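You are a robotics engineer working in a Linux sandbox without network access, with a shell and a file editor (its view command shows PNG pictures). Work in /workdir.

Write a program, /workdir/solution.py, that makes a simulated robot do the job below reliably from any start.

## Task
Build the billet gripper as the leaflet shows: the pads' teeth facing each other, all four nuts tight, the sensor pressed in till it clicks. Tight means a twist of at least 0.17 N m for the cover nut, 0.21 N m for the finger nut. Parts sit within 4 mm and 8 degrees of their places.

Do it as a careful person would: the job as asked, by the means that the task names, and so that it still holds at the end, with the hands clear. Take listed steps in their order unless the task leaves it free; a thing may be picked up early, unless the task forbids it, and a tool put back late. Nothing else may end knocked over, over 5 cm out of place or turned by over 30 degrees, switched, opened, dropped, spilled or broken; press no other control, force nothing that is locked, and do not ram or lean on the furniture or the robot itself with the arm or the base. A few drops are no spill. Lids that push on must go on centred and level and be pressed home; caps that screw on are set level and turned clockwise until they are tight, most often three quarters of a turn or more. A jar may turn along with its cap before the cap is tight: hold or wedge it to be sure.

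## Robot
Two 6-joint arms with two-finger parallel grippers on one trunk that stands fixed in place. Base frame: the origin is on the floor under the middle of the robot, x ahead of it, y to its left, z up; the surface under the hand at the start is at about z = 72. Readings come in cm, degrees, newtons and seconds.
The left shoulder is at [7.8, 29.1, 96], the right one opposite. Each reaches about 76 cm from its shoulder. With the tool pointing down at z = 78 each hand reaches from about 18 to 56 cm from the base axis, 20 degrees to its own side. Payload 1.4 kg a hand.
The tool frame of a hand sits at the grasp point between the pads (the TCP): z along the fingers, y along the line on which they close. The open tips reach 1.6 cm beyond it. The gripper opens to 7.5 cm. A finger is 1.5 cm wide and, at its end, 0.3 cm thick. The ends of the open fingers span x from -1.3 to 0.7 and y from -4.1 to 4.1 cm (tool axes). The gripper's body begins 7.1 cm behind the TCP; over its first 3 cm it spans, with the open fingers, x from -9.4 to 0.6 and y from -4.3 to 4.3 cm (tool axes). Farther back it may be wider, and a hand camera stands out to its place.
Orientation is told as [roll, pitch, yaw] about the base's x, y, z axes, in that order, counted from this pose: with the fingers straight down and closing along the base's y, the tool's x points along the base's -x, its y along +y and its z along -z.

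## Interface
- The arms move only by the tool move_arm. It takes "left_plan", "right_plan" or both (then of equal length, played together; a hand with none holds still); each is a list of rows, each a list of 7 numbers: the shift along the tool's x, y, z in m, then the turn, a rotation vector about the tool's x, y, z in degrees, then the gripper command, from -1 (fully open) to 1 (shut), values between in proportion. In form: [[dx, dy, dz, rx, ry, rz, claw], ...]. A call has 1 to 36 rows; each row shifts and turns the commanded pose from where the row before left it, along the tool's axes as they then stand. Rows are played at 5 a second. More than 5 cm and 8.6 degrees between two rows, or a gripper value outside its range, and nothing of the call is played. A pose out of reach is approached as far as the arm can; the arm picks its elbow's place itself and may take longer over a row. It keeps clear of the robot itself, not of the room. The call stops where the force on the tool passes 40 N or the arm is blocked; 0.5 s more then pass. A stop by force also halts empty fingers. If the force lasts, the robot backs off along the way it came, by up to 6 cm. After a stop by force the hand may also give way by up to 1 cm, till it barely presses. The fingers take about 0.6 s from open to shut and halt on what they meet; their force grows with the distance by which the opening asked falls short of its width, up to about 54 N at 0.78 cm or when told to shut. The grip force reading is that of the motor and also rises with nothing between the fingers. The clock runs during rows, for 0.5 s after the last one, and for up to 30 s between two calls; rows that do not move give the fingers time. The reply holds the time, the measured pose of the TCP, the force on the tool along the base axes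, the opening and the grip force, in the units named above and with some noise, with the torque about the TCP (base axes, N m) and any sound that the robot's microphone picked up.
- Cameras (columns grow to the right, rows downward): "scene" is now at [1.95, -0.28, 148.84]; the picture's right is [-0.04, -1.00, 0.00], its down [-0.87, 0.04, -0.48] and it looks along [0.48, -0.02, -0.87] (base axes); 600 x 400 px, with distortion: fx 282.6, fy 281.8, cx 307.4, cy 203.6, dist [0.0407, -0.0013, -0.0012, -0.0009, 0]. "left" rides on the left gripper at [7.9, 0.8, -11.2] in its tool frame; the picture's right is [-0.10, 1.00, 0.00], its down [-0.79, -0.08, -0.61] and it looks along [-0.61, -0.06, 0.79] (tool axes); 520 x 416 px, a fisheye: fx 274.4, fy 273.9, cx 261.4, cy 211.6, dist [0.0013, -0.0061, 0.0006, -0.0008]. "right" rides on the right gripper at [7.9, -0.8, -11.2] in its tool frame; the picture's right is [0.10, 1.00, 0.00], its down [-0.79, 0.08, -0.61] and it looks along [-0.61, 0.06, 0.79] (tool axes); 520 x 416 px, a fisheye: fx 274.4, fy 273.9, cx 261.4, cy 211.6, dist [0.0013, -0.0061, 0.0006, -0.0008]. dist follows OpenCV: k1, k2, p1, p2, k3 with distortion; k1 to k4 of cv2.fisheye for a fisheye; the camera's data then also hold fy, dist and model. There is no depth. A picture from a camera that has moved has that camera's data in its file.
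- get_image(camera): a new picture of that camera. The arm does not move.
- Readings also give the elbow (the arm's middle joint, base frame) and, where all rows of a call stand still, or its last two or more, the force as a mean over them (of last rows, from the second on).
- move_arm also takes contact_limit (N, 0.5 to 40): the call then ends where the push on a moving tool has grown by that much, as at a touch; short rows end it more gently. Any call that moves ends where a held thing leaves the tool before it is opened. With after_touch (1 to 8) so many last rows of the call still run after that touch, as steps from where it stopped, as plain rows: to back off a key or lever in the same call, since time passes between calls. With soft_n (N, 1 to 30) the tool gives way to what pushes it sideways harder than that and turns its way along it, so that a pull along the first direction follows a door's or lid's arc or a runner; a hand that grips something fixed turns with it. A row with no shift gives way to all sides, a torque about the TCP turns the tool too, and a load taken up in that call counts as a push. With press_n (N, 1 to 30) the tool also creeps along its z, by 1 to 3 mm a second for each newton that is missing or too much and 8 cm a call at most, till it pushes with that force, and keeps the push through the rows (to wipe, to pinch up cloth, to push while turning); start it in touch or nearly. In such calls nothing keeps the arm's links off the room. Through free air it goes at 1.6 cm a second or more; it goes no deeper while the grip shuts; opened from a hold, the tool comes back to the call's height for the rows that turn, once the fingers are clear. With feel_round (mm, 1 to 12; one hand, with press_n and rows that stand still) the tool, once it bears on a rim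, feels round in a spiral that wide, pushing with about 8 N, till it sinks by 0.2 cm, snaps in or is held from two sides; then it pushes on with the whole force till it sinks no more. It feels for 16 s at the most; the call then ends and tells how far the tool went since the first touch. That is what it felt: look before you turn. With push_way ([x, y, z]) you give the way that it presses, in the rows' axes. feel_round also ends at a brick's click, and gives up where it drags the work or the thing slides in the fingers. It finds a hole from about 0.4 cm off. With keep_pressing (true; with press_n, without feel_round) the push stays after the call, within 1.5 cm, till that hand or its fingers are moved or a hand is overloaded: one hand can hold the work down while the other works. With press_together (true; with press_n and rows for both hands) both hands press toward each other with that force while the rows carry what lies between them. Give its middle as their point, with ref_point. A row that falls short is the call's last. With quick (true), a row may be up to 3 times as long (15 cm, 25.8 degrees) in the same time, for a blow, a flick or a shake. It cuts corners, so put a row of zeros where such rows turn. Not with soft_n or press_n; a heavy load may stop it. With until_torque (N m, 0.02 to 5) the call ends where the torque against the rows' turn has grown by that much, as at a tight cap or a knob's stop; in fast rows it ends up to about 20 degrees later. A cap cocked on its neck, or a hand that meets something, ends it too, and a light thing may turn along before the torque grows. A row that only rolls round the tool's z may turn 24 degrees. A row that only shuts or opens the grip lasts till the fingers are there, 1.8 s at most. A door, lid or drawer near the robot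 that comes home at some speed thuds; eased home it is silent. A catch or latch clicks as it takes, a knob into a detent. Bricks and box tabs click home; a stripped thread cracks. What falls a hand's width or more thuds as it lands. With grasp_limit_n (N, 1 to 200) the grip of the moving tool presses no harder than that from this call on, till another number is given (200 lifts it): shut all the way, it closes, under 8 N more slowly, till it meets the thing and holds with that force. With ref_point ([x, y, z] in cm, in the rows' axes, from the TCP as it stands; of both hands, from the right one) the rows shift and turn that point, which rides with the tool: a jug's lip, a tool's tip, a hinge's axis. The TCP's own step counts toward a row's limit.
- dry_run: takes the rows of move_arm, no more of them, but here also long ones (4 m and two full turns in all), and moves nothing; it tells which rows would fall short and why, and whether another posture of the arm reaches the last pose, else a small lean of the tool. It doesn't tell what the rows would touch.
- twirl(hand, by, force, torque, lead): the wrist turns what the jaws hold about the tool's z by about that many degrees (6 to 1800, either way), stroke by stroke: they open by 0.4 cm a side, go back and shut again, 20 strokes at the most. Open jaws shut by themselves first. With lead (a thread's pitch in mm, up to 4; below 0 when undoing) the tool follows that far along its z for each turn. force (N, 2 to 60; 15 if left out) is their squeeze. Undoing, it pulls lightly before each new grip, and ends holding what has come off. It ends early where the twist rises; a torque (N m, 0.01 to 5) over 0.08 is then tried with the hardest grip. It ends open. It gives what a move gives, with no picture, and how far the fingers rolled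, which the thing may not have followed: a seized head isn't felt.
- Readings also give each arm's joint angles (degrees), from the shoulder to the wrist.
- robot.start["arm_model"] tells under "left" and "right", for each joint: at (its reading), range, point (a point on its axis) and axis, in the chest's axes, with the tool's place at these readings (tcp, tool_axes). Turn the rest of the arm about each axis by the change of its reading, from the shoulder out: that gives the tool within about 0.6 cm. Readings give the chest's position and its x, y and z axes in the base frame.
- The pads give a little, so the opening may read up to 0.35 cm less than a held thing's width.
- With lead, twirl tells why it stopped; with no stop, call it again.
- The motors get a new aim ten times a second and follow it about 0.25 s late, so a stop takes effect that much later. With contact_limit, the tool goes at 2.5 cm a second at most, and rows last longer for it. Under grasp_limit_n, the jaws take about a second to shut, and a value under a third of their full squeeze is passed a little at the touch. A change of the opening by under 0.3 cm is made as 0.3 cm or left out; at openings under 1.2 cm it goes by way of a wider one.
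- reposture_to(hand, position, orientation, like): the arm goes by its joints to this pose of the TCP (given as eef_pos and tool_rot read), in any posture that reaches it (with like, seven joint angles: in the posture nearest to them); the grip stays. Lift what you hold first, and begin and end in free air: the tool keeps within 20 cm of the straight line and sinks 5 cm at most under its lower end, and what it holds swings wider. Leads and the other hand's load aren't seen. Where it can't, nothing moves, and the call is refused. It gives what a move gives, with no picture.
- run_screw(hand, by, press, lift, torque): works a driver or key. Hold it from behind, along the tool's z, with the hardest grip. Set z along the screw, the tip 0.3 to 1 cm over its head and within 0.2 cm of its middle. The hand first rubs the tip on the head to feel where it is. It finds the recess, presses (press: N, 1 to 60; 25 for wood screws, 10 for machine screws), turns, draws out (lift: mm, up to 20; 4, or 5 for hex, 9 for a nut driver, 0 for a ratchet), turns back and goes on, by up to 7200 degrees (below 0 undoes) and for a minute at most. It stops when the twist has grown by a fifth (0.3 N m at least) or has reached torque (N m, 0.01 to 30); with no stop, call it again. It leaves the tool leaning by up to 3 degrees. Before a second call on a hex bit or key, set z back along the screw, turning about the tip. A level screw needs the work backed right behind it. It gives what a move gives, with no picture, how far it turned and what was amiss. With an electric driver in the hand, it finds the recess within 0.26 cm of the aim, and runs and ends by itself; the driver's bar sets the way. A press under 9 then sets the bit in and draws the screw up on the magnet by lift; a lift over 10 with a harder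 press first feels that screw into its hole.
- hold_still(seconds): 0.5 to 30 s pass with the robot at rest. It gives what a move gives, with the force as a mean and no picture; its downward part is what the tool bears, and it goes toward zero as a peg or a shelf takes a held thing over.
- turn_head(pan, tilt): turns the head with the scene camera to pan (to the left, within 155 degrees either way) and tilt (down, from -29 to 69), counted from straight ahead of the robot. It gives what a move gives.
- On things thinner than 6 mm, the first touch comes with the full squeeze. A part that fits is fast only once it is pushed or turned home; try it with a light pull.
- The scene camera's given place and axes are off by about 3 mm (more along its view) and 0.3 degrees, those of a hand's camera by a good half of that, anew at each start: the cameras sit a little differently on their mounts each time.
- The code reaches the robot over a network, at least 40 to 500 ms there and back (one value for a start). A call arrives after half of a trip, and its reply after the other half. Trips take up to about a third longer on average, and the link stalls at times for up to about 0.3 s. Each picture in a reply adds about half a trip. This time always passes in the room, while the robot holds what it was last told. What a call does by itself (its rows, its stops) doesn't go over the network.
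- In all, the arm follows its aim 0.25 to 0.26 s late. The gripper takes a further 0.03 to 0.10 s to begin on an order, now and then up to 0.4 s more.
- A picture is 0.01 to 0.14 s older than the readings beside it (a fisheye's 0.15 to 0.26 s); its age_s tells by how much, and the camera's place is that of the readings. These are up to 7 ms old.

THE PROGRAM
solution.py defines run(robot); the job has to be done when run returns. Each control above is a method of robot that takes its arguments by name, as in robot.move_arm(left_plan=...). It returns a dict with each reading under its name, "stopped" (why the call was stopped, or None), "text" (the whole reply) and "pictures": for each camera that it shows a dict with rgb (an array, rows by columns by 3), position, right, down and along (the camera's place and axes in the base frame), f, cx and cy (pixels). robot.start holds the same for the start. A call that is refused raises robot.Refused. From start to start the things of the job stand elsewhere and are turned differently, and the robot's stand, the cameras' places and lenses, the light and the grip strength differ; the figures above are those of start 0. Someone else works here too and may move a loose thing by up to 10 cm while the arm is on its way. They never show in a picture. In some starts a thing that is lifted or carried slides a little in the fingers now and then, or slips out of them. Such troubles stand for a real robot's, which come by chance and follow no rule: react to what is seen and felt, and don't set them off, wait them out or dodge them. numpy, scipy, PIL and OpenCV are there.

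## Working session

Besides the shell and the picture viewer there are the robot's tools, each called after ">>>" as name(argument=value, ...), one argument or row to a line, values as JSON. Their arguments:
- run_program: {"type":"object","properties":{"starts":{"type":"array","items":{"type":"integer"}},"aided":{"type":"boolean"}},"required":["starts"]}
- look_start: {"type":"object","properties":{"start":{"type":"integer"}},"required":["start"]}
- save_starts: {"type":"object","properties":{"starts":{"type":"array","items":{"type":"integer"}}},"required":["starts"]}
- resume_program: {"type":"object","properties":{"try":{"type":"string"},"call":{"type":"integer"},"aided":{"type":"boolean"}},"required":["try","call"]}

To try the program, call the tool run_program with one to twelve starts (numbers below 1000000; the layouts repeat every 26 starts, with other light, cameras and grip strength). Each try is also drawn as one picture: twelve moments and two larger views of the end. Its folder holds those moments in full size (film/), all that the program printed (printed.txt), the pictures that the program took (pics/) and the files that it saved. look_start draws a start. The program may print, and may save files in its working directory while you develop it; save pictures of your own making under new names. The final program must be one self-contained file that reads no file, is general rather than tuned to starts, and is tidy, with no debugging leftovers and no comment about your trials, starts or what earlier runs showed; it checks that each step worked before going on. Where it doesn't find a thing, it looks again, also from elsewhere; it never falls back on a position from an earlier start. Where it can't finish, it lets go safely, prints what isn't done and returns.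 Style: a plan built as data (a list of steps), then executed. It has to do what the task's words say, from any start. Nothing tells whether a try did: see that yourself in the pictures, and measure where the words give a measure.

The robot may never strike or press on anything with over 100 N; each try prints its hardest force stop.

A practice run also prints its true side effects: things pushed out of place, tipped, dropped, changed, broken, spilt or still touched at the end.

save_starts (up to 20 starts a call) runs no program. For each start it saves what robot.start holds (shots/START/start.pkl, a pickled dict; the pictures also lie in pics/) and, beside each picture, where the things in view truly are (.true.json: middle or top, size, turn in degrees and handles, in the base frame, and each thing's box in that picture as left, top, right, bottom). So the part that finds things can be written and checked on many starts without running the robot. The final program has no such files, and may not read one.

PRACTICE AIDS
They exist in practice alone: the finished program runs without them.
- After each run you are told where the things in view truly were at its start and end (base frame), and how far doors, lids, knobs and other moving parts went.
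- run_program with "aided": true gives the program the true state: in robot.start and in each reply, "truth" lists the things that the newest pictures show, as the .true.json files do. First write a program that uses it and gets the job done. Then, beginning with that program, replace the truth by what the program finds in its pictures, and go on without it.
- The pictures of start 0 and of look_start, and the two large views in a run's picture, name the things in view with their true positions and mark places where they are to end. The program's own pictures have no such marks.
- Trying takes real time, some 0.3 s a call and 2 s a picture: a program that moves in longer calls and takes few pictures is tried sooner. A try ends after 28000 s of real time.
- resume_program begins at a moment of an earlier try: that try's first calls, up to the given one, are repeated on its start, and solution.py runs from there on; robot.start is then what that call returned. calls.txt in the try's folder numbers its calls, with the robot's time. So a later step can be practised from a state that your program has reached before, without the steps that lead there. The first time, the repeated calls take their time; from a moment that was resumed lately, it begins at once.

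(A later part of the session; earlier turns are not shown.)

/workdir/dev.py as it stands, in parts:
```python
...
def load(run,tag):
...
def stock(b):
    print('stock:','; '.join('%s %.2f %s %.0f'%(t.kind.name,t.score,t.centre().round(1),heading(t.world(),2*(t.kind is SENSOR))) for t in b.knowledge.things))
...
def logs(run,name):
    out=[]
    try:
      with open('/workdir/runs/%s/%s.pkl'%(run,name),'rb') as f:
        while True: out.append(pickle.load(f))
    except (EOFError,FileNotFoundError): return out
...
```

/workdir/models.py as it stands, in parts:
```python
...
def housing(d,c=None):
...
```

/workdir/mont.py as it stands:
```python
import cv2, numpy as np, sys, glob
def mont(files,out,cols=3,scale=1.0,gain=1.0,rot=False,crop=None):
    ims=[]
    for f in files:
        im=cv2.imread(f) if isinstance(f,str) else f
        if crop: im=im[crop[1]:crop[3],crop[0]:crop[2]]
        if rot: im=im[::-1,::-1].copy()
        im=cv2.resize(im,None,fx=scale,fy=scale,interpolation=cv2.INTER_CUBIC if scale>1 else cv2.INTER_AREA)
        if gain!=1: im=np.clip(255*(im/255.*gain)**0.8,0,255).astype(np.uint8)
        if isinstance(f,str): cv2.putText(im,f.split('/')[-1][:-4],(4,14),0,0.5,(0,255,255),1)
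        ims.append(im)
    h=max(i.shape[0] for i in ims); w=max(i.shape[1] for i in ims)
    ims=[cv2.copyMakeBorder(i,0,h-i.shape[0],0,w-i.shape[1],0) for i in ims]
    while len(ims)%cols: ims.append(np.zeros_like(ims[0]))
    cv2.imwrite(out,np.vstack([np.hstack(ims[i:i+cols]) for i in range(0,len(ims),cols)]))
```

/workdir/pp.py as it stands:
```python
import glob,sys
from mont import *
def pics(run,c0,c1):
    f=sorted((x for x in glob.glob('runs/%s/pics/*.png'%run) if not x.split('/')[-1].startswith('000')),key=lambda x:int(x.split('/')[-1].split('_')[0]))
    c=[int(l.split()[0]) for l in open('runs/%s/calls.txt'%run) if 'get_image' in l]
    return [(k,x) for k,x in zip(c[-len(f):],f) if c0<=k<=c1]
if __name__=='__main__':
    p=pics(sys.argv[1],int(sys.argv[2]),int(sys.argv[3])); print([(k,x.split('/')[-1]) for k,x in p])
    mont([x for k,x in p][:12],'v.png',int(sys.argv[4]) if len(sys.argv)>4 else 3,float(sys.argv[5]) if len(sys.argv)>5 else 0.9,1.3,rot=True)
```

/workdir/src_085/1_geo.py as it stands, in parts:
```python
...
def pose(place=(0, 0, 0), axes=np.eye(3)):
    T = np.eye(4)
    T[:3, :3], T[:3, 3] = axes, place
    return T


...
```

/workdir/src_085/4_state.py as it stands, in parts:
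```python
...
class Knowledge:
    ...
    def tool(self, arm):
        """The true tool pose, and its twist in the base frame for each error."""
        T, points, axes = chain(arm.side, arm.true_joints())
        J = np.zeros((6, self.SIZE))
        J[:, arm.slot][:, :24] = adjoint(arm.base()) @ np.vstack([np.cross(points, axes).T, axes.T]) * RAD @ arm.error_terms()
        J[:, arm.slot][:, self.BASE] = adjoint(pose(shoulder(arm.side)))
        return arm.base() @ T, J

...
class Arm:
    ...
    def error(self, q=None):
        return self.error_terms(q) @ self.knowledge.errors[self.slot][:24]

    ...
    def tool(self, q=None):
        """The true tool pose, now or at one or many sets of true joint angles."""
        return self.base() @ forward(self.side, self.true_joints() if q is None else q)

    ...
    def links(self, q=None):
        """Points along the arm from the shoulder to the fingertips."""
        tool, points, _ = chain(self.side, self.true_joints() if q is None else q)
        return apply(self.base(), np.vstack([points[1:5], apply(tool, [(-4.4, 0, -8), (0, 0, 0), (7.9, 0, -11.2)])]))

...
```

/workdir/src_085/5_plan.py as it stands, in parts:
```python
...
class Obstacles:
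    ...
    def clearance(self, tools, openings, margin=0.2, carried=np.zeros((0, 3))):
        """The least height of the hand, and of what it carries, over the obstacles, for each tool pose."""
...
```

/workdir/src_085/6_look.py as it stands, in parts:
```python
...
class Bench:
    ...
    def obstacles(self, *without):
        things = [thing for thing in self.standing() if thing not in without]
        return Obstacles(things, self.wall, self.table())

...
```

>>> run_program(
  starts=[153,154,155,156,157,158,159,160,161,162,163,164],
  aided=true,
)

```text
start 153: the program ran to its end; ended at 2275 s after 1074 calls; force stops 0; side effects: none; picture: runs/086_start153/film.png
truly, at the start (base frame, cm): wedge piston middle [61.5, 0.7, 75.4], turned 125.0 degrees; cover plate middle [55.0, 48.0, 72.5], turned 76.0 degrees; jaw slider middle [34.9, -18.6, 74.8], turned -48.0 degrees; gripper finger middle [42.4, 47.5, 72.8], turned -127.0 degrees; toothed pad middle [54.4, -18.5, 72.8], turned -29.0 degrees; jaw slider middle [58.0, -5.6, 74.8], turned 41.0 degrees; gripper finger middle [36.5, 26.7, 72.8], turned 70.0 degrees; toothed pad middle [52.7, -29.3, 72.8], turned 36.0 degrees; cover nut middle [41.4, 5.5, 72.7], turned 30.0 degrees; finger nut middle [46.3, -3.3, 72.7], turned -111.0 degrees; cover nut middle [38.9, -7.8, 72.7], turned 88.0 degrees; finger nut middle [52.1, -11.1, 72.7], turned -87.0 degrees; jaw sensor middle [41.1, -23.6, 72.8], turned 165.0 degrees; short billet middle [39.8, -42.5, 73.6], turned -87.0 degrees; short billet middle [39.8, -51.0, 73.6], turned -94.0 degrees; short billet middle [52.8, -42.5, 73.6], turned 88.0 degrees
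truly, at the end (base frame, cm): wedge piston middle [50.8, 13.9, 78.2], turned 140.0 degrees; cover plate middle [50.8, 14.0, 79.1], turned -90.0 degrees; jaw slider middle [50.8, 18.0, 79.4], turned -89.0 degrees; gripper finger middle [46.8, 18.0, 80.4], turned -90.0 degrees; toothed pad middle [43.1, 10.3, 80.9], turned 89.0 degrees; jaw slider middle [50.8, 10.2, 79.4], turned 91.0 degrees; gripper finger middle [46.8, 10.1, 80.4], turned -89.0 degrees; toothed pad middle [43.1, 17.6, 80.9], turned -92.0 degrees; cover nut middle [50.8, 5.4, 80.3], turned 9.0 degrees; finger nut middle [50.7, 18.0, 81.9], turned -58.0 degrees; cover nut middle [50.8, 22.6, 80.3], turned 173.0 degrees; finger nut middle [50.7, 10.2, 81.9], turned -62.0 degrees; jaw sensor middle [46.7, 5.8, 78.8], turned 105.0 degrees; short billet middle [39.8, -51.0, 73.6], turned -94.0 degrees; short billet middle [39.8, -42.5, 73.6], turned -87.0 degrees; short billet middle [52.8, -51.0, 73.6], turned -92.0 degrees

OFF: right finger nut [-0.1  0.2  0.1] | cpu 142 real 1487 MB 393

start 154: the program ran to its end; ended at 2263 s after 1130 calls; force stops 0; side effects: none; picture: runs/086_start154/film.png
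truly, at the start (base frame, cm): wedge piston middle [27.6, 32.5, 75.4], turned 8.0 degrees; cover plate middle [63.4, 28.0, 72.5], turned 72.0 degrees; jaw slider middle [31.6, 10.3, 74.8], turned 50.0 degrees; gripper finger middle [34.4, 23.7, 72.8], turned -126.0 degrees; toothed pad middle [37.7, -27.5, 72.8], turned -104.0 degrees; jaw slider middle [29.4, -0.9, 74.8], turned 97.0 degrees; gripper finger middle [47.6, 25.2, 72.8], turned 2.0 degrees; toothed pad middle [38.3, -36.8, 72.8], turned 135.0 degrees; cover nut middle [52.6, 21.6, 72.7], turned 68.0 degrees; finger nut middle [28.0, -27.5, 72.7], turned -107.0 degrees; cover nut middle [60.7, 0.4, 72.7], turned -79.0 degrees; finger nut middle [39.7, -6.9, 72.7], turned 129.0 degrees; jaw sensor middle [50.7, -15.3, 72.8], turned 82.0 degrees; short billet middle [39.8, -52.5, 73.6], turned -87.0 degrees; short billet middle [39.8, -61.0, 73.6], turned -94.0 degrees; short billet middle [52.8, -52.5, 73.6], turned 88.0 degrees
truly, at the end (base frame, cm): wedge piston middle [50.9, 4.0, 78.2], turned -77.0 degrees; cover plate middle [50.9, 4.0, 79.1], turned 90.0 degrees; jaw slider middle [50.8, 7.9, 79.4], turned 90.0 degrees; gripper finger middle [46.8, 8.0, 80.4], turned -91.0 degrees; toothed pad middle [43.1, 7.6, 80.9], turned -92.0 degrees; gripper finger middle [46.9, 0.0, 80.4], turned -91.0 degrees; toothed pad middle [43.1, 0.5, 80.9], turned 88.0 degrees; cover nut middle [50.8, 12.6, 80.3], turned 86.0 degrees; finger nut middle [50.7, 0.0, 81.9], turned -25.0 degrees; cover nut middle [50.8, -4.6, 80.3], turned -31.0 degrees; finger nut middle [50.7, 7.9, 81.9], turned 126.0 degrees; jaw sensor middle [46.7, -4.2, 78.8], turned 106.0 degrees; short billet middle [39.8, -52.5,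 73.6], turned -87.0 degrees; short billet middle [39.8, -61.0, 73.6], turned -94.0 degrees; short billet middle [52.8, -52.5, 73.6], turned 88.0 degrees; short billet middle [52.8, -61.0, 73.6], turned -92.0 degrees

OFF: left finger nut [-0.2 -0.1  0.1]; right finger nut [-0.2 -0.   0.1] | cpu 117 real 1442 MB 396

start 155: the program ran to its end; ended at 2497 s after 1242 calls; force stops 1, the hardest at 44 N; side effects: none; picture: runs/086_start155/film.png
truly, at the start (base frame, cm): wedge piston middle [38.6, 6.0, 75.4], turned 137.0 degrees; cover plate middle [67.2, -5.5, 72.5], turned 70.0 degrees; jaw slider middle [35.0, -32.0, 74.8], turned 30.0 degrees; gripper finger middle [63.1, 15.3, 72.8], turned 105.0 degrees; toothed pad middle [46.8, 4.3, 72.8], turned -132.0 degrees; jaw slider middle [56.0, -19.0, 74.8], turned -13.0 degrees; gripper finger middle [49.9, 18.0, 72.8], turned 114.0 degrees; toothed pad middle [18.0, -34.0, 72.8], turned 92.0 degrees; cover nut middle [17.4, -23.4, 72.7], turned 163.0 degrees; finger nut middle [43.4, -27.4, 72.7], turned 13.0 degrees; cover nut middle [30.0, -8.4, 72.7], turned 72.0 degrees; finger nut middle [35.7, -5.1, 72.7], turned 39.0 degrees; jaw sensor middle [24.9, -12.1, 72.8], turned 150.0 degrees; leaflet middle [68.7, -29.6, 85.3], turned -135.0 degrees
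truly, at the end (base frame, cm): wedge piston middle [49.4, -8.3, 78.2], turned 122.0 degrees; cover plate middle [49.4, -8.3, 79.1], turned 45.0 degrees; jaw slider middle [46.5, -11.1, 79.4], turned 45.0 degrees; gripper finger middle [43.7, -8.3, 80.4], turned -136.0 degrees; toothed pad middle [46.4, -0.5, 80.9], turned -136.0 degrees; jaw slider middle [52.0, -5.6, 79.4], turned 44.0 degrees; gripper finger middle [49.3, -2.8, 80.4], turned -136.0 degrees; toothed pad middle [41.4, -5.3, 80.9], turned 43.0 degrees; cover nut middle [43.3, -14.4, 80.3], turned -140.0 degrees; finger nut middle [52.0, -5.6, 81.9], turned 49.0 degrees; cover nut middle [55.4, -2.2, 80.3], turned 44.0 degrees; finger nut middle [46.4, -11.1, 81.9], turned 85.0 degrees; jaw sensor middle [40.7, -11.2, 78.8], turned 64.0 degrees; short billet middle [10.8, -49.7, 73.6], turned 43.0 degrees; short billet middle [4.8, -55.7, 73.6], turned -137.0 degrees; short billet middle [1.6, -40.5, 73.6], turned -132.0 degrees
Trouble: the left hand was stopped on its way: stopped in row 16 (left hand): the force on the tool passed its
OFF: left slider [-0.2 -0.1  0.1]; left finger nut [-0.2 -0.1  0.1] | cpu 171 real 1609 MB 420

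start 156: the program ran to its end; ended at 2201 s after 1108 calls; force stops 0; side effects: none; picture: runs/086_start156/film.png
truly, at the start (base frame, cm): wedge piston middle [43.3, 30.2, 75.4], turned 148.0 degrees; cover plate middle [57.0, 30.2, 72.5], turned -58.0 degrees; jaw slider middle [47.1, -27.3, 74.8], turned -29.0 degrees; gripper finger middle [39.0, 17.6, 72.8], turned 94.0 degrees; toothed pad middle [33.6, -4.4, 72.8], turned -162.0 degrees; jaw slider middle [72.5, -29.4, 74.8], turned -133.0 degrees; gripper finger middle [40.1, 24.7, 72.8], turned -99.0 degrees; toothed pad middle [56.7, -36.6, 72.8], turned -154.0 degrees; cover nut middle [62.9, -18.6, 72.7], turned 8.0 degrees; finger nut middle [29.8, -33.5, 72.7], turned 145.0 degrees; cover nut middle [34.5, 11.5, 72.7], turned -35.0 degrees; finger nut middle [35.8, -32.0, 72.7], turned 116.0 degrees; jaw sensor middle [28.8, -19.5, 72.8], turned -141.0 degrees
truly, at the end (base frame, cm): wedge piston middle [50.7, -1.0, 78.2], turned 119.0 degrees; cover plate middle [50.8, -1.0, 79.1], turned -90.0 degrees; jaw slider middle [50.8, 3.0, 79.4], turned -91.0 degrees; gripper finger middle [46.8, -5.0, 80.4], turned -91.0 degrees; toothed pad middle [43.1, 2.7, 80.9], turned -92.0 degrees; gripper finger middle [46.8, 3.0, 80.4], turned -91.0 degrees; toothed pad middle [43.1, -4.5, 80.9], turned 88.0 degrees; cover nut middle [50.8, -9.6, 80.3], turned 20.0 degrees; finger nut middle [50.7, -5.0, 81.9], turned -145.0 degrees; cover nut middle [50.8, 7.6, 80.3], turned -15.0 degrees; finger nut middle [50.7, 3.0, 81.9], turned 148.0 degrees; jaw sensor middle [46.7, -9.2, 78.8], turned 101.0 degrees; short billet middle [39.8, -57.5, 73.6], turned -87.0 degrees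; short billet middle [39.8, -66.0, 73.6], turned -94.0 degrees; short billet middle [52.8, -57.5, 73.6], turned 88.0 degrees; short billet middle [52.8, -66.0, 73.6], turned -92.0 degrees

OFF: right slider [0.  8.  0.1] | cpu 114 real 1361 MB 383

start 157: the program ran to its end; ended at 2717 s after 1183 calls; force stops 0; side effects: none; picture: runs/086_start157/film.png
truly, at the start (base frame, cm): wedge piston middle [56.5, 19.2, 75.4], turned 70.0 degrees; cover plate middle [68.3, 39.0, 72.5], turned 95.0 degrees; jaw slider middle [30.3, -1.3, 74.8], turned 127.0 degrees; gripper finger middle [39.2, 33.9, 72.8], turned 96.0 degrees; toothed pad middle [57.1, -17.6, 72.8], turned 52.0 degrees; jaw slider middle [35.4, -19.6, 74.8], turned 38.0 degrees; gripper finger middle [40.9, 23.9, 72.8], turned -169.0 degrees; toothed pad middle [54.3, -27.2, 72.8], turned 115.0 degrees; cover nut middle [36.6, 4.2, 72.7], turned 148.0 degrees; finger nut middle [50.9, -14.1, 72.7], turned -34.0 degrees; cover nut middle [41.4, -24.7, 72.7], turned 177.0 degrees; finger nut middle [39.1, -4.4, 72.7], turned 12.0 degrees; jaw sensor middle [37.5, -11.1, 72.8], turned -90.0 degrees
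truly, at the end (base frame, cm): wedge piston middle [50.9, 4.0, 78.2], turned 50.0 degrees; cover plate middle [50.8, 4.1, 79.1], turned -90.0 degrees; jaw slider middle [50.7, 0.0, 79.4], turned 89.0 degrees; gripper finger middle [46.8, 0.0, 80.4], turned -91.0 degrees; toothed pad middle [43.1, 0.5, 80.9], turned 88.0 degrees; jaw slider middle [50.8, 7.9, 79.4], turned 89.0 degrees; gripper finger middle [46.8, 7.9, 80.4], turned -91.0 degrees; toothed pad middle [43.2, 7.7, 80.9], turned -92.0 degrees; cover nut middle [50.8, 12.6, 80.3], turned -165.0 degrees; finger nut middle [50.7, 0.0, 81.9], turned -13.0 degrees; cover nut middle [50.8, -4.6, 80.3], turned -157.0 degrees; finger nut middle [50.7, 7.9, 81.9], turned 28.0 degrees; jaw sensor middle [46.7, -4.2, 78.8], turned 104.0 degrees; short billet middle [39.8, -52.5, 73.6], turned -87.0 degrees; short billet middle [39.8, -61.0, 73.6], turned -94.0 degrees; short billet middle [52.8, -52.5, 73.6], turned 88.0 degrees
Trouble: the right hand was stopped on its way: stopped in row 7 (right hand): the held thing left the tool; t
OFF: left finger nut [-0.1 -0.2  0.1] | cpu 149 real 1674 MB 386

start 158: the program ran to its end; ended at 2042 s after 1148 calls; force stops 0; side effects: none; picture: runs/086_start158/film.png
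truly, at the start (base frame, cm): wedge piston middle [60.2, 24.7, 75.4], turned -122.0 degrees; cover plate middle [39.0, 44.0, 72.5], turned 175.0 degrees; jaw slider middle [61.2, -0.6, 74.8], turned 127.0 degrees; gripper finger middle [36.5, 26.5, 72.8], turned 140.0 degrees; toothed pad middle [51.2, -8.0, 72.8], turned -100.0 degrees; jaw slider middle [38.3, -25.3, 74.8], turned 48.0 degrees; gripper finger middle [56.8, 37.0, 72.8], turned 106.0 degrees; toothed pad middle [58.5, -28.3, 72.8], turned -116.0 degrees; cover nut middle [62.4, 12.1, 72.7], turned 141.0 degrees; finger nut middle [35.1, -14.8, 72.7], turned 116.0 degrees; cover nut middle [37.7, 17.7, 72.7], turned 149.0 degrees; finger nut middle [40.3, 0.6, 72.7], turned -36.0 degrees; jaw sensor middle [44.0, -14.4, 72.8], turned -147.0 degrees; short billet middle [39.8, -47.5, 73.6], turned -87.0 degrees; short billet middle [39.8, -56.0, 73.6], turned -94.0 degrees; short billet middle [52.8, -47.5, 73.6], turned 88.0 degrees
truly, at the end (base frame, cm): wedge piston middle [50.9, 9.0, 78.2], turned -128.0 degrees; cover plate middle [50.9, 9.0, 79.1], turned 90.0 degrees; gripper finger middle [46.9, 13.0, 80.4], turned -91.0 degrees; toothed pad middle [43.2, 12.6, 80.9], turned -92.0 degrees; jaw slider middle [50.8, 13.0, 79.4], turned 90.0 degrees; gripper finger middle [46.8, 5.1, 80.4], turned -92.0 degrees; toothed pad middle [43.2, 5.6, 80.9], turned 87.0 degrees; cover nut middle [50.8, 0.4, 80.3], turned 166.0 degrees; finger nut middle [50.7, 13.0, 81.9], turned 178.0 degrees; cover nut middle [50.8, 17.6, 80.3], turned -157.0 degrees; finger nut middle [50.7, 4.9, 81.9], turned -50.0 degrees; jaw sensor middle [46.7, 0.8, 78.8], turned 106.0 degrees; short billet middle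 [39.8, -56.0, 73.6], turned -94.0 degrees; short billet middle [39.8, -47.5, 73.6], turned -87.0 degrees; short billet middle [52.8, -56.0, 73.6], turned -92.0 degrees; short billet middle [52.8, -47.5, 73.6], turned 88.0 degrees
Trouble: the left hand does not get down to its place.
OFF: right slider [-0.1  8.   0.1]; left finger nut [-0.2  0.   0.1]; right finger nut [-0.2 -0.1  0.1] | cpu 121 real 1382 MB 359

start 159: the program ran to its end; ended at 2851 s after 1223 calls; force stops 0; side effects: none; picture: runs/086_start159/film.png
truly, at the start (base frame, cm): wedge piston middle [45.3, 18.2, 75.4], turned 107.0 degrees; cover plate middle [57.9, 32.5, 72.5], turned -64.0 degrees; jaw slider middle [71.9, -1.2, 74.8], turned 99.0 degrees; gripper finger middle [37.8, 22.4, 72.8], turned -34.0 degrees; toothed pad middle [64.5, -33.0, 72.8], turned -13.0 degrees; jaw slider middle [70.6, -16.5, 74.8], turned 92.0 degrees; gripper finger middle [67.5, 13.3, 72.8], turned 31.0 degrees; toothed pad middle [55.2, -13.2, 72.8], turned 101.0 degrees; cover nut middle [38.1, 2.1, 72.7], turned 152.0 degrees; finger nut middle [34.1, -21.4, 72.7], turned -177.0 degrees; cover nut middle [47.7, -17.5, 72.7], turned -34.0 degrees; finger nut middle [44.6, -26.3, 72.7], turned 42.0 degrees; jaw sensor middle [44.6, -2.0, 72.8], turned -144.0 degrees; short billet middle [44.8, -52.5, 73.6], turned -87.0 degrees; short billet middle [44.8, -61.0, 73.6], turned -94.0 degrees; short billet middle [57.8, -52.5, 73.6], turned 88.0 degrees
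truly, at the end (base frame, cm): wedge piston middle [55.9, 4.0, 78.2], turned 93.0 degrees; cover plate middle [55.8, 4.0, 79.1], turned -90.0 degrees; jaw slider middle [55.8, 7.9, 79.4], turned 89.0 degrees; gripper finger middle [51.8, 7.9, 80.4], turned -91.0 degrees; toothed pad middle [48.1, 0.5, 80.9], turned 89.0 degrees; jaw slider middle [55.8, 0.0, 79.4], turned 89.0 degrees; gripper finger middle [51.8, 0.0, 80.4], turned -91.0 degrees; toothed pad middle [48.1, 7.7, 80.9], turned -92.0 degrees; cover nut middle [55.8, 12.6, 80.3], turned -119.0 degrees; finger nut middle [55.7, 7.9, 81.9], turned -135.0 degrees; cover nut middle [55.8, -4.6, 80.3], turned -29.0 degrees; finger nut middle [55.7, 0.0, 81.9], turned 62.0 degrees; jaw sensor middle [51.7, -4.2, 78.8], turned -35.0 degrees; short billet middle [44.8, -52.5, 73.6], turned -87.0 degrees; short billet middle [44.8, -61.0, 73.6], turned -94.0 degrees; short billet middle [57.8, -52.5, 73.6], turned 88.0 degrees

OFF:  | cpu 169 real 1787 MB 383

start 160: the program ran to its end; ended at 2537 s after 1374 calls; force stops 0; side effects: none; picture: runs/086_start160/film.png
truly, at the start (base frame, cm): wedge piston middle [55.6, 17.0, 75.4], turned 119.0 degrees; cover plate middle [46.5, 26.2, 72.5], turned -169.0 degrees; jaw slider middle [45.8, -26.8, 74.8], turned -134.0 degrees; gripper finger middle [66.8, 14.0, 72.8], turned -170.0 degrees; toothed pad middle [44.3, -10.5, 72.8], turned 154.0 degrees; jaw slider middle [43.1, -47.5, 74.8], turned -37.0 degrees; gripper finger middle [33.8, -9.3, 72.8], turned 7.0 degrees; toothed pad middle [71.8, -29.8, 72.8], turned -163.0 degrees; cover nut middle [39.3, -4.8, 72.7], turned 33.0 degrees; finger nut middle [33.1, -21.4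, 72.7], turned -70.0 degrees; cover nut middle [54.3, -25.2, 72.7], turned 147.0 degrees; finger nut middle [67.0, -14.5, 72.7], turned -124.0 degrees; jaw sensor middle [39.0, -29.0, 72.8], turned 84.0 degrees
truly, at the end (base frame, cm): wedge piston middle [55.8, -6.0, 78.2], turned 103.0 degrees; cover plate middle [55.8, -5.9, 79.1], turned -90.0 degrees; jaw slider middle [55.8, -2.1, 79.4], turned -91.0 degrees; gripper finger middle [51.8, -9.9, 80.4], turned -92.0 degrees; toothed pad middle [48.1, -9.4, 80.9], turned 88.0 degrees; gripper finger middle [51.8, -2.0, 80.4], turned -91.0 degrees; toothed pad middle [48.1, -2.4, 80.9], turned -92.0 degrees; cover nut middle [55.8, 2.6, 80.3], turned 35.0 degrees; finger nut middle [55.7, -2.1, 81.9], turned -73.0 degrees; cover nut middle [55.8, -14.6, 80.3], turned 137.0 degrees; finger nut middle [55.7, -10.0, 81.9], turned -137.0 degrees; jaw sensor middle [51.7, -14.2, 78.8], turned 103.0 degrees; short billet middle [44.8, -62.5, 73.6], turned -87.0 degrees; short billet middle [44.8, -71.0, 73.6], turned -94.0 degrees; short billet middle [57.8, -62.5, 73.6], turned 88.0 degrees
Trouble: the left hand was stopped: stopped in row 6 (left hand): the held thing left the tool; the commanded 
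Trouble: the right hand was stopped on its way: stopped in row 6 (right hand): the held thing left the tool; t
OFF: left finger nut [-0.1 -0.2  0.1] | cpu 162 real 1673 MB 372

start 161: the program ran to its end; ended at 2501 s after 1198 calls; force stops 0; side effects: none; picture: runs/086_start161/film.png
truly, at the start (base frame, cm): wedge piston middle [44.1, 23.0, 75.4], turned -108.0 degrees; cover plate middle [58.5, 39.3, 72.5], turned 75.0 degrees; jaw slider middle [39.7, 6.8, 74.8], turned -98.0 degrees; gripper finger middle [45.5, 36.7, 72.8], turned -114.0 degrees; toothed pad middle [42.0, -2.3, 72.8], turned -177.0 degrees; jaw slider middle [70.3, -15.4, 74.8], turned -15.0 degrees; gripper finger middle [35.0, 40.4, 72.8], turned -173.0 degrees; toothed pad middle [41.6, -27.0, 72.8], turned -25.0 degrees; cover nut middle [36.0, 21.4, 72.7], turned -93.0 degrees; finger nut middle [63.2, -4.0, 72.7], turned -171.0 degrees; cover nut middle [47.5, -28.0, 72.7], turned 21.0 degrees; finger nut middle [38.0, -14.9, 72.7], turned -60.0 degrees; jaw sensor middle [45.9, 6.4, 72.8], turned -135.0 degrees; short billet middle [44.8, -42.5, 73.6], turned -87.0 degrees; short billet middle [44.8, -51.0, 73.6], turned -94.0 degrees; short billet middle [57.8, -42.5, 73.6], turned 88.0 degrees
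truly, at the end (base frame, cm): wedge piston middle [55.7, 14.0, 78.2], turned -113.0 degrees; cover plate middle [55.8, 14.1, 79.1], turned -90.0 degrees; jaw slider middle [55.8, 17.9, 79.4], turned -91.0 degrees; gripper finger middle [51.8, 18.0, 80.4], turned -91.0 degrees; toothed pad middle [48.1, 17.7, 80.9], turned -92.0 degrees; jaw slider middle [55.8, 10.1, 79.4], turned 91.0 degrees; gripper finger middle [51.8, 10.0, 80.4], turned -89.0 degrees; toothed pad middle [48.1, 10.3, 80.9], turned 89.0 degrees; cover nut middle [55.8, 22.6, 80.3], turned -103.0 degrees; finger nut middle [55.7, 10.1, 81.9], turned 163.0 degrees; cover nut middle [55.8, 5.4, 80.3], turned 36.0 degrees; finger nut middle [55.7, 17.9, 81.9], turned 3.0 degrees; jaw sensor middle [51.7, 5.8, 78.8], turned 107.0 degrees; short billet middle [44.8, -51.0, 73.6], turned -94.0 degrees; short billet middle [44.8, -42.5, 73.6], turned -87.0 degrees; short billet middle [57.8, -51.0, 73.6], turned -92.0 degrees

OFF: left finger nut [-0.1 -0.2  0.1]; right pad [-0.  -0.2  0. ] | cpu 154 real 1608 MB 373

start 162: the program ran to its end; ended at 2577 s after 1254 calls; force stops 0; side effects: none; picture: runs/086_start162/film.png
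truly, at the start (base frame, cm): wedge piston middle [29.7, 28.1, 75.4], turned -68.0 degrees; cover plate middle [55.7, 34.0, 72.5], turned 0.0 degrees; jaw slider middle [64.3, 2.8, 74.8], turned 179.0 degrees; gripper finger middle [37.4, 46.5, 72.8], turned -103.0 degrees; toothed pad middle [57.2, -10.6, 72.8], turned 14.0 degrees; jaw slider middle [38.2, -23.3, 74.8], turned 104.0 degrees; gripper finger middle [40.0, 21.6, 72.8], turned 168.0 degrees; toothed pad middle [53.9, -17.3, 72.8], turned 80.0 degrees; cover nut middle [38.8, -13.4, 72.7], turned -64.0 degrees; finger nut middle [29.0, 16.9, 72.7], turned -70.0 degrees; cover nut middle [60.7, -26.9, 72.7], turned 1.0 degrees; finger nut middle [35.4, -5.3, 72.7], turned -33.0 degrees; jaw sensor middle [75.6, -15.6, 72.8], turned -17.0 degrees; short billet middle [39.8, -47.5, 73.6], turned -87.0 degrees; short billet middle [39.8, -56.0, 73.6], turned -94.0 degrees; short billet middle [52.8, -47.5, 73.6], turned 88.0 degrees
truly, at the end (base frame, cm): wedge piston middle [50.8, 9.0, 78.2], turned -59.0 degrees; cover plate middle [50.9, 9.0, 79.1], turned -90.0 degrees; jaw slider middle [50.8, 4.9, 79.4], turned -90.0 degrees; gripper finger middle [46.9, 12.9, 80.4], turned -91.0 degrees; toothed pad middle [43.1, 5.6, 80.9], turned 87.0 degrees; jaw slider middle [50.8, 12.9, 79.4], turned 90.0 degrees; gripper finger middle [46.8, 5.1, 80.4], turned -93.0 degrees; toothed pad middle [43.2, 12.5, 80.9], turned -91.0 degrees; cover nut middle [50.8, 17.6, 80.3], turned 11.0 degrees; finger nut middle [50.7, 12.9, 81.9], turned 7.0 degrees; cover nut middle [50.8, 0.4, 80.3], turned 31.0 degrees; finger nut middle [50.7, 4.9, 81.9], turned 88.0 degrees; jaw sensor middle [46.7, 0.8, 78.8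], turned -130.0 degrees; short billet middle [39.8, -56.0, 73.6], turned -94.0 degrees; short billet middle [39.8, -47.5, 73.6], turned -87.0 degrees; short billet middle [52.8, -56.0, 73.6], turned -92.0 degrees
Trouble: the left hand was stopped: stopped in row 6 (left hand): the held thing left the tool; the commanded 
Trouble: the left hand was stopped on its way: stopped in row 9 (left hand): the held thing left the tool; the
OFF: left finger nut [-0.2 -0.1  0.1]; right finger nut [-0.2 -0.1  0.1]; right pad [-0.1  0.2  0. ] | cpu 211 real 1751 MB 402

start 163: the program ran to its end; ended at 1986 s after 1131 calls; force stops 0; side effects: none; picture: runs/086_start163/film.png
truly, at the start (base frame, cm): wedge piston middle [58.7, 17.6, 75.4], turned 70.0 degrees; cover plate middle [66.2, 28.8, 72.5], turned 7.0 degrees; jaw slider middle [28.7, -2.4, 74.8], turned -13.0 degrees; gripper finger middle [32.7, 32.0, 72.8], turned -15.0 degrees; toothed pad middle [64.1, -7.2, 72.8], turned -105.0 degrees; jaw slider middle [37.2, -30.6, 74.8], turned 157.0 degrees; gripper finger middle [39.1, -8.0, 72.8], turned 33.0 degrees; toothed pad middle [59.5, -18.4, 72.8], turned -101.0 degrees; cover nut middle [44.5, -16.7, 72.7], turned 113.0 degrees; finger nut middle [33.4, -37.0, 72.7], turned 146.0 degrees; cover nut middle [51.8, -16.9, 72.7], turned -15.0 degrees; finger nut middle [52.5, -28.8, 72.7], turned -169.0 degrees; jaw sensor middle [37.9, -23.3, 72.8], turned -143.0 degrees; short billet middle [39.8, -57.5, 73.6], turned -87.0 degrees; short billet middle [39.8, -66.0, 73.6], turned -94.0 degrees; short billet middle [52.8, -57.5, 73.6], turned 88.0 degrees
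truly, at the end (base frame, cm): wedge piston middle [50.9, -1.0, 78.2], turned 55.0 degrees; cover plate middle [50.9, -1.1, 79.1], turned -90.0 degrees; jaw slider middle [50.8, 3.0, 79.4], turned 90.0 degrees; gripper finger middle [46.8, 3.1, 80.4], turned -91.0 degrees; toothed pad middle [43.1, -4.4, 80.9], turned 88.0 degrees; gripper finger middle [46.8, -4.9, 80.4], turned -91.0 degrees; toothed pad middle [43.1, 2.7, 80.9], turned -92.0 degrees; cover nut middle [50.8, 7.6, 80.3], turned 128.0 degrees; finger nut middle [50.7, -5.0, 81.9], turned -152.0 degrees; cover nut middle [50.8, -9.6, 80.3], turned 2.0 degrees; finger nut middle [50.7, 3.0, 81.9], turned -143.0 degrees; jaw sensor middle [46.7, -9.2, 78.8], turned 104.0 degrees; short billet middle [39.8, -57.5, 73.6], turned -87.0 degrees; short billet middle [39.8, -66.0, 73.6], turned -94.0 degrees; short billet middle [52.8, -57.5, 73.6], turned 88.0 degrees; short billet middle [52.8, -66.0, 73.6], turned -92.0 degrees

OFF: left finger [-0.1  0.2  0. ]; right finger [-0.1  0.2  0. ]; left finger nut [-0.2  0.1  0.1]; right finger nut [-0.2  0.1  0.1]; left pad [-0.1  0.2  0. ]; right pad [-0.1  0.3  0. ] | cpu 103 real 1300 MB 379

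start 164: the program ran to its end; ended at 2169 s after 1174 calls; force stops 0; side effects: none; picture: runs/086_start164/film.png
truly, at the start (base frame, cm): wedge piston middle [44.9, 16.3, 75.4], turned -136.0 degrees; cover plate middle [60.7, 52.6, 72.5], turned -89.0 degrees; jaw slider middle [61.9, -15.4, 74.8], turned 58.0 degrees; gripper finger middle [50.7, 50.2, 72.8], turned 13.0 degrees; toothed pad middle [43.2, 0.3, 72.8], turned -119.0 degrees; jaw slider middle [62.6, -22.0, 74.8], turned -148.0 degrees; gripper finger middle [42.8, 34.2, 72.8], turned -165.0 degrees; toothed pad middle [55.3, -12.4, 72.8], turned 29.0 degrees; cover nut middle [68.2, -1.4, 72.7], turned -164.0 degrees; finger nut middle [36.4, -6.8, 72.7], turned 14.0 degrees; cover nut middle [66.6, 22.7, 72.7], turned 149.0 degrees; finger nut middle [46.3, -14.5, 72.7], turned -152.0 degrees; jaw sensor middle [37.6, -16.9, 72.8], turned 50.0 degrees; short billet middle [44.8, -42.5, 73.6], turned -87.0 degrees; short billet middle [44.8, -51.0, 73.6], turned -94.0 degrees; short billet middle [57.8, -42.5, 73.6], turned 88.0 degrees
truly, at the end (base frame, cm): wedge piston middle [55.8, 13.9, 78.2], turned -132.0 degrees; cover plate middle [55.8, 14.0, 79.1], turned -90.0 degrees; gripper finger middle [51.8, 10.0, 80.4], turned -90.0 degrees; toothed pad middle [48.1, 10.4, 80.9], turned 90.0 degrees; jaw slider middle [55.8, 18.0, 79.4], turned -89.0 degrees; gripper finger middle [51.8, 17.9, 80.4], turned -89.0 degrees; toothed pad middle [48.0, 17.5, 80.9], turned -91.0 degrees; cover nut middle [55.8, 5.4, 80.3], turned -164.0 degrees; finger nut middle [55.7, 18.0, 81.9], turned 57.0 degrees; cover nut middle [55.8, 22.6, 80.3], turned 176.0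 degrees; finger nut middle [55.7, 10.0, 81.9], turned -128.0 degrees; jaw sensor middle [51.7, 5.8, 78.8], turned 105.0 degrees; short billet middle [44.8, -51.0, 73.6], turned -94.0 degrees; short billet middle [44.8, -42.5, 73.6], turned -87.0 degrees; short billet middle [57.8, -51.0, 73.6], turned -92.0 degrees
Trouble: the left hand was stopped: stopped in row 7 (left hand): the held thing left the tool; the commanded 
OFF: right slider [0.  8.  0.1] | cpu 163 real 1474 MB 396
```

```bash
cd /workdir && cp final_085.py solution.py && grep -n -B14 -A8 "^Trouble" runs/086_start155/log.txt | cut -c1-230
```

```text
471-#1044 stroke 50 0.04 3.12 0.08 [0.11, -0.06, 0.07] [ 0.14 -0.05  0.01]
472-#1045 stroke 35 0 3.12 0.1 [0.06, -0.03, 0.09] [ 0.11 -0.08 -0.01]
473-#1046 stroke 20 0 3.12 0.11 [0.17, -0.09, 0.1] [ 0.07 -0.1  -0.04]
474-#1047 stroke 5 0 3.12 0.21 [0.2, -0.06, 0.21] [ 0.11 -0.1  -0.  ]
475-#1049 stroke 1 0 3.1 0.24 [0.1, -0.02, 0.2] [ 0.1  -0.11 -0.03]
476-#1050 stroke -3 0 3.1 0.32 [0.11, 0.04, 0.29] [ 0.09 -0.12 -0.03]
477-#1051 stroke -7 0 3.1 0.43 [0.09, 0.03, 0.41] [ 0.11 -0.08 -0.03]
478-Done: right finger nut.
479-== saved 10 at call 1055 time 2147.7 real 1356
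480-   TRUE finger nut [52.0, -5.7, 81.9] 48.0 0
481-   TRUE finger nut [46.5, -11.2, 81.9] 83.0 0
482-#1057 support True [-0.02 -0.05 -0.08] [0.12 0.11 0.1 ]
483-#1061 carry pad left 2.81 final Grip(point=(0, 0, 1.0), across=90, width=3.0, cost=0, skew=0, short=0, endwise=False) 50.01 49.97
484-   #1062 move_arm: ['stopped in row 16 (left hand): the force on the tool passed its limit at 44 N (the readings are from after the stop); the commanded pose is now the measured one']
485:Trouble: the left hand was stopped on its way: stopped in row 16 (left hand): the force on the tool passed its limit at 44 N (the readings are from after the stop); the commanded pose is now the measured one.
486-== saved t1064 at call 1064 time 2177.4 real 1377
487-#1072 support True [ 0.04 -0.2  -0.05] [0.12 0.11 0.09]
488-#1074 carry pad left 2.82 final Grip(point=(0, 0, 1.0), across=90, width=3.0, cost=0, skew=0, short=0, endwise=False) 50.01 50.17
489-#1084 pick miss [ 0.04  0.04 -0.04  0.35 -0.31  0.39]
490-#1085 closed 2.94 3.0
491-#1087 hold 0.7 [55.86 56.64]
492-#1088 hover [-0.3   0.54  1.91  0.77  1.17  0.61]
493-#1089 watch [True] [-0.27  0.5   1.75  0.57  0.74  1.04]
```

```bash
cd /workdir && grep -n -B8 -A4 "^Trouble" runs/086_start158/log.txt | cut -c1-200; grep -n "def route" -A62 src/6_look*.py
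```

```text
1-== saved 0 at call 44 time 96.6 real 73
2-stock: housing 1.00 [50.9  9.  76.3] -0; finger nut 0.87 [40.7  0.7 72.7] 0; cover 0.86 [39.6 44.  72.4] 175; finger nut 0.85 [ 35.5 -14.7  72.7] 0; pad 0.85 [51.7 -7.8 72.7] -98; pad 0.84 [ 59.  -2
3-#46 carry piston left -0.47 final Grip(point=(0, 0, 5.4), across=0, width=1.1, cost=0, skew=0, short=0, endwise=False) 20.01 20.02
4-#55 reach again [ 0.08 -0.23 -0.06] [-0.09 -0.01 -0.34] [-3.3, 0.5, 0.1]
5-#60 reach again [-0.03 -0.12  0.04] [-0.37  0.09 -0.13] [0.0, 1.0, 0.4]
6:Trouble: the left hand does not get down to its place.
7-== saved t62 at call 62 time 127.4 real 108
8-#70 carry piston left -0.37 final Grip(point=(0, 0, 5.4), across=0, width=1.1, cost=0, skew=0, short=0, endwise=False) 25.01 25.01
9-#75 pick miss [ 0.02 -0.02  0.   -0.04 -0.17 -0.3 ]
10-#76 closed 1.09 1.1
273:    def route(self, arm, goal):
274-        """The corners of a free way in joint angles, no higher than the obstacles demand, and its room from the other arm."""
275-        obstacles, start = self.obstacles(), arm.tool()
276-        carried = arm.carried()
277-        top, home = max(start[2, 3], goal[2, 3]), aim(shoulder(arm.side) + (28, 0, 4), 0, 10)
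278-        ways = [(top + rise, nearer, []) for rise in (0, 2, 4, 7, 10, 14, 18, 23) for nearer in (0, 4)[:1 + (rise > 3)]]
279-        routes = ([self.raised(arm, start, height, nearer), *via, self.raised(arm, goal, height, nearer)]
280-                  for height, nearer, via in ways + [(92, 0, [home]), (100, 0, [home]), (96, 6, [home])])
281-        distance, angle = gap(start, goal)
282-        margin, height = (0.4, 0.3) if distance < 2.5 and angle < 12 else (1.2, 1.0)
283-        best, apart = None, min(self.apart(arm, arm.true_joints()), APART + 1)
284-        for route in routes:
285-            corners = [arm.true_joints()] + [arm.joints_at(T) for T in route + [goal]]
286-            if not np.isfinite(corners).all():
287-                continue
288-            legs = legs_through(corners)
289-            tools = [arm.tool(leg) for leg in legs]
290-            middle, free = np.vstack(tools[1:-1]), arm.room_at(np.vstack(tools))
291-            ends = [obstacles.clearance(leg, arm.opening, 0.2, carried) for leg in (tools[0], tools[-1][::-1])]
292-            nearest = min(self.apart(arm, q) for q in np.vstack(legs)[::3]) if self.other(arm).out() else np.inf
293-            faults = [height - obstacles.clearance(middle, arm.opening, margin, carried).min(),
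294-                      (TABLE + 7.5 - arm.lowest(middle).min()) / 12 * (distance > 10),
295-                      (min(free[0], free[-1], 1.5) - free.min() - 0.5) / 2,
296-                      *(min(heights[0], 0.3) - heights.min() - 0.2 for heights in ends),
297-                      0.2 - obstacles.clearance(middle, arm.opening, 0.2, carried).min()]
298-            if nearest < 10 and max(faults[1:]) < 0.8 and not arm.gets_past(corners[1:]):
299-                nearest = -np.inf
300-            fault = max(0.7 * np.tanh(max(faults[0], apart - nearest - 0.3) / 2), *faults[1:])
301-            trace('route', faults)
302-            if best is None or fault < best[0]:
303-                best = fault, corners, nearest
304-            if fault <= 0:
305-                break
306-        if best is None or best[0] > 0.8:
307-            raise Trouble('no free way for the %s hand' % arm.name)
308-        return best[1:]
309-
310-    def lowered(self, arm, corners):
311-        """The same way as low as is safe, so that a load that slips has not far to fall.
312-        It stays above the loose things round it, since someone may have moved them."""
313-        tools = arm.tool(np.vstack(legs_through(corners)))
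314-        tops = [apply(thing.pose, thing.kind.shape.corners())[:, 2].max() for thing in self.loose()
315-                if np.linalg.norm(tools[:, :2, 3] - thing.centre()[:2], axis=1).min() < 18]
316-        obstacles, load = self.obstacles(), np.array([apply(T, arm.carried()) for T in tools])
317-        spare = np.min([obstacles.clearance(tools, arm.opening, 2.4), obstacles.above(load, 5).min(1),
318-                        arm.lowest(tools) - max([self.table() + 2.1] + tops)], 0) - 1.2
319-        drops = [(arm.room_at(shift(z=-drop) @ tools) > 1.5) & (drop <= spare) for drop in np.arange(0.5, 25, 0.5)]
320-        heights = tools[:, 2, 3] - 0.5 * np.cumprod(drops, 0).sum(0)
321-        heights[[0, -1]] = tools[[0, -1], 2, 3]
322-        marks = np.array([apply(T, [(0, 0, 0), (0, 8, 0), (-8, 0, -6)])[:, :2] for T in tools])
323-        along = np.r_[0, np.cumsum(np.linalg.norm(np.diff(marks, axis=0), axis=2).max(1))]
324-        tools[:, 2, 3] = np.minimum(tools[:, 2, 3], (heights - 1.5 * np.abs(along[:, None] - along)).max(1))
325-        kept = [0]
326-        for k in range(1, len(tools) - 1):
327-            if max(np.divide(gap(tools[kept[-1]], tools[k + 1]), (2.5, 4.5))) > 1 and gap(tools[kept[-1]], tools[k])[0] > 0.3:
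328-                kept.append(k)
329-        return [*arm.joints_at(tools[kept]), corners[-1]]
330-
331-    def travel(self, arm, goal, wait=3, beside=False):
332-        """Takes the tool to a pose in free air, with the other arm out of the way unless it is to work beside it."""
333-        if not beside:
334-            self.park(self.other(arm))
335-        for _ in range(2):
```

```bash
cd /workdir && cat > t60.py <<'EOF'
from dev import *
r='086_start155'
b=load(r,'t1064'); stock(b)
for p in logs(r,'play'):
    if 1057<=p['c']<=1068:
        a=b.arms[0] if p['arm']=='left' else b.arms[1]
        print(p['c'],p['arm'],p['n'],'q0',p['q0'].round(1),'q1',p['q1'].round(1),'tcp',a.tool(p['q1']+a.error(p['q1']))[:3,3].round(1),p['force'],p['opening'])
a=b.arms[0]; print(a.tool().round(2), a.links().round(1))
print('clear',b.obstacles().clearance(a.tool()[None],a.opening,0.0))
print(b.housing.pose.round(2))
EOF
python t60.py; sed -n '/^1061/,/^1065/p' runs/086_start155/calls.txt | cut -c1-400 | head -12; sed -n 335,365p src/6_look*.py
```

```text
stock: housing 1.00 [49.3 -8.1 76.3] -45; finger nut 0.86 [52.  -5.4 81.7] 46; finger nut 0.87 [ 46.5 -11.   81.7] 46; cover 0.89 [49.3 -8.1 79. ] 45; piston 0.87 [49.3 -8.1 78.1] -45; pad 0.86 [46.7  4.5 72.7] -132; finger 0.80 [49.2 -2.6 80.3] -137; block 0.71 [ 23.3 -28.8  72.9] 135; cover nut 0.62 [55.4 -2.  80.2] -45; finger 0.79 [43.7 -8.3 80.3] -134; slider 0.78 [ 46.5 -11.1  79.2] 46; slider 0.75 [52.  -5.4 79.3] 46; sensor 0.78 [ 24.9 -12.1  72.7] 60; cover nut 0.86 [ 43.2 -14.2  80.2] -45; pad 0.86 [ 17.9 -33.9  72.7] 92
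1058 right 3 q0 [35.5 56.9 41.1 72.3 89.   6.8] q1 [-56.4  14.7  85.3  80.5  89.9  -0.1] tcp [ 22.1 -54.3  98.9] [3.5, -3.0, 1.9] 7.49
1060 left 2 q0 [-58.6  10.8  90.1  74.7  88.3   0.5] q1 [ 28.1  43.5  84.1  38.1  70.7 -55.9] tcp [46.5  7.1 80.2] [0.8, -1.1, 0.6] 7.5
1064 left 4 q0 [ 28.1  43.5  84.1  38.1  70.7 -55.9] q1 [ 27.8  29.9 127.9 -35.7  73.8  -3.8] tcp [46.7  4.8 80.5] [-1.2, 0.6, 0.7] 4.6
1066 left 4 q0 [ 27.7  29.8 127.9 -35.7  73.8  -3.9] q1 [ 27.9  22.8 126.4 -26.9  73.8  -3.9] tcp [46.5  4.8 84.3] [-0.9, -0.7, -2.4] 4.6
1068 left 2 q0 [ 27.9  22.8 126.5 -27.   73.8  -3.9] q1 [-58.7  11.2  89.5  75.1  88.4   0.6] tcp [22.  53.9 98.9] [-2.0, -3.1, -2.1] 4.6
[[-0.44  0.7   0.56 46.62]
 [ 0.38  0.71 -0.59  4.71]
 [-0.81 -0.04 -0.58 80.46]
 [ 0.    0.    0.    1.  ]] [[  9.2  29.2  95.5]
 [ 20.8  22.8 118.4]
 [ 34.   15.6  98.2]
 [ 39.2  12.8  93.7]
 [ 44.1   7.7  88.7]
 [ 46.6   4.7  80.5]
 [ 36.8  14.3  80.6]]
clear [-0.24]
[[ 0.71  0.71 -0.   49.29]
 [-0.71  0.71 -0.   -8.14]
 [-0.    0.    1.   71.98]
 [ 0.    0.    0.    1.  ]]
1061 2170.9 s get_image
1062 2175.6 s move_arm
1063 2176.5 s reposture_to
1064 2177.4 s reposture_to
1065 2178.3 s reposture_to
        for _ in range(2):
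            corners, _ = self.route(arm, goal)
            if arm.load and not beside:
                corners = self.lowered(arm, corners)
            readings = [q - arm.error(q) for before, q in zip(corners, corners[1:]) if np.abs(q - before).max() > 0.05]
            why = arm.follow(*readings, pace=1.0 if arm.load is None else 0.6, wait=wait)
            if why:
                raise Trouble('the %s hand was stopped on its way: %s' % (arm.name, why))
            if np.abs(arm.command - arm.q - arm.trail(arm.q, 0)).max() < 4:
                return
            arm.resync()
            trace('lagged', gap(arm.tool(), goal))
            if gap(arm.tool(), goal)[0] < (1.5 if wait else 3):
                break
        if gap(arm.tool(), goal)[0] > 3:
            if not beside:
                arm.bar(goal)
            raise Trouble('the %s hand falls short of its goal' % arm.name)

    def park(self, *arms):
        """Takes arms to their rests, the one with the freer way first."""
        arms = [arm for arm in arms if arm.out()]
        if len(arms) > 1:
            arms.sort(key=lambda arm: -self.route(arm, arm.rest)[1])
        for arm in arms:
            self.travel(arm, arm.rest, wait=0, beside=True)
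            arm.resync()

    def viewpoints(self, arm, point, distance, margin=3.0):
        """Tool poses from which the hand's camera sees a point from this far, with the cost of each."""
        ahead = (7.9 - 0.37 * distance, 0, 0.93 * distance - 11.2)
```

```bash
cd /workdir && python pp.py 086_start155 1059 1072 3 0.8
```

```text
[(1061, '1127_left.png'), (1070, '1136_scene.png'), (1072, '1138_left.png')]
```

View /workdir/v.png

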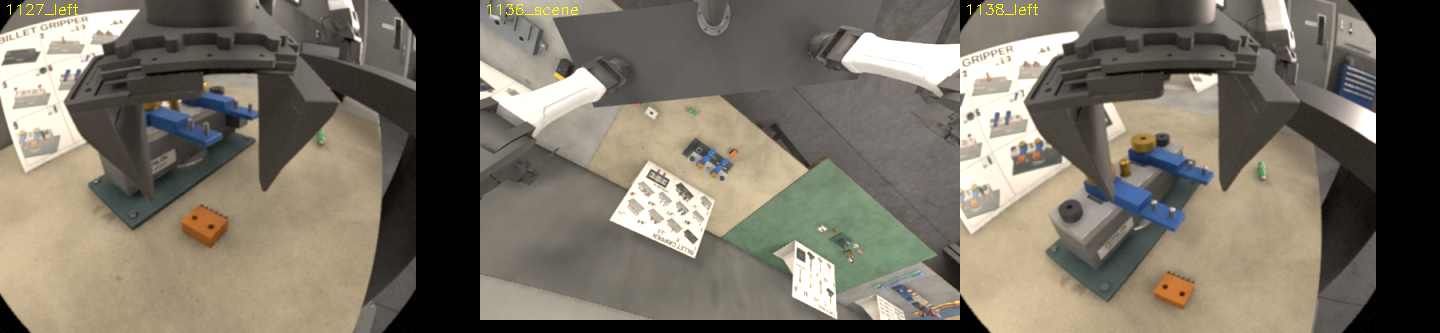

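```bash
cd /workdir && grep -n "^class Obstacles" -A62 src/5_plan*.py; grep -n "^HULL" -B12 -A6 src/2_shapes*.py src/5_plan*.py | cut -c1-200 | head -50
```

```text
25:class Obstacles:
26-    """A height map of what stands on the table."""
27-
28-    CELL = 0.2
29-
30-    def __init__(self, things, wall, level):
31-        self.heights = np.full((EXTENT * CELL / self.CELL).astype(int), level, np.float32)
32-        solids = [apply(thing.pose, solid.corners) for thing in things for solid in thing.kind.shape.solids]
33-        for corners in sorted(solids, key=lambda corners: corners[:, 2].max()):
34-            fill(self.heights, cells(corners, self.CELL), float(corners[:, 2].max()))
35-        for corners in wall:
36-            fill(self.heights, cells(corners, self.CELL), float(corners[:, 2].max()))
37-        self.grown = {}
38-
39-    def above(self, points, margin):
40-        """How far each point is over whatever lies within the margin of it."""
41-        if margin not in self.grown:
42-            self.grown[margin] = cv2.dilate(self.heights, disc(round(margin / self.CELL)))
43-        i, j = np.moveaxis(np.clip(np.round(cells(points, self.CELL)).astype(int), 0, np.array(self.heights.shape) - 1), -1, 0)
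44-        return points[..., 2] - self.grown[margin][i, j]
45-
46-    def clearance(self, tools, openings, margin=0.2, carried=np.zeros((0, 3))):
47-        """The least height of the hand, and of what it carries, over the obstacles, for each tool pose."""
48-        R, p = np.swapaxes(tools[:, :3, :3], 1, 2), tools[:, None, :3, 3]
49-        points = HAND[:, :3] @ R + p + HAND[:, 3:] * R[:, None, 1] * np.reshape(openings, (-1, 1, 1)) / 2
50-        least = np.minimum(self.above(points[:, :TIP_POINTS], margin).min(1),
51-                           self.above(points[:, TIP_POINTS:], margin + 0.6).min(1) - 0.3)
52-        return np.minimum(least, self.above(carried @ R + p, margin).min(1, initial=99))
53-
54-
55-# `tool` is the tool's pose in the thing's frame before the jaws shut, `held` the same afterwards.
56-Grasp = namedtuple('Grasp', 'tool held span grip')
57-Stop = namedtuple('Stop', 'thing tool opening')
58-Carry = namedtuple('Carry', 'cost arm grasp source target final')
59-
60-
61-def tilt_of(tools):
62-    return np.arctan2(-tools[..., 2, 0], -tools[..., 2, 2]) / RAD
63-
64-
65-def level(tools):
66-    """Whether the jaws close along the level, with the fingers leaning no more than the hand's shape allows."""
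67-    return (np.abs(tools[..., 2, 1]) < 0.1) & (tilt_of(tools) > -41) & (tilt_of(tools) < 76)
68-
69-
70-def grasps(kind, rests=None):
71-    """All the ways to hold a thing in these rests that keep the fingertips off the table."""
72-    rests, options = rests or kind.rests[:1], []
73-    flips = (0,) if len(kind.spins) > 1 and all(rest[2, 2] > 0.99 for rest in rests) else (0, 180)
74-    for grip, flip, lean in product(kind.grips, flips, range(-180, 180, 5)):
75-        centred = pose(grip.point) @ turn('z', grip.across) @ turn('x', 90 * grip.endwise) @ aim((0, 0, 0), flip, lean) @ shift(z=-TIP)
76-        span, lifts = (grip.width + 2.4 * np.sin(abs(grip.skew) * RAD)) / np.cos(grip.skew * RAD), []
77-        for rest in rests:
78-            if not level(rest @ centred):
79-                continue
80-            lifts.append(max(0.14 - apply(rest @ centred, HAND[:TIP_POINTS, :3])[:, 2].min(), 0))
81-            held, pivot = inverse(rest) @ shift(z=lifts[-1]) @ rest @ centred, inverse(rest) @ pose(apply(rest, grip.point))
82-            fingers = apply(held, HAND[:, :3] + np.outer(HAND[:, 3], (0, grip.width / 2 + 0.1, 0)))
83-            if lifts[-1] < 0.9 and lifts[-1] not in lifts[:-1] and not kind.shape.holds(fingers).any():
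84-                options.append(Grasp(pivot @ turn('z', grip.skew) @ inverse(pivot) @ held, held, min(span, 5.9), grip))
85-    return options
86-
87-
```

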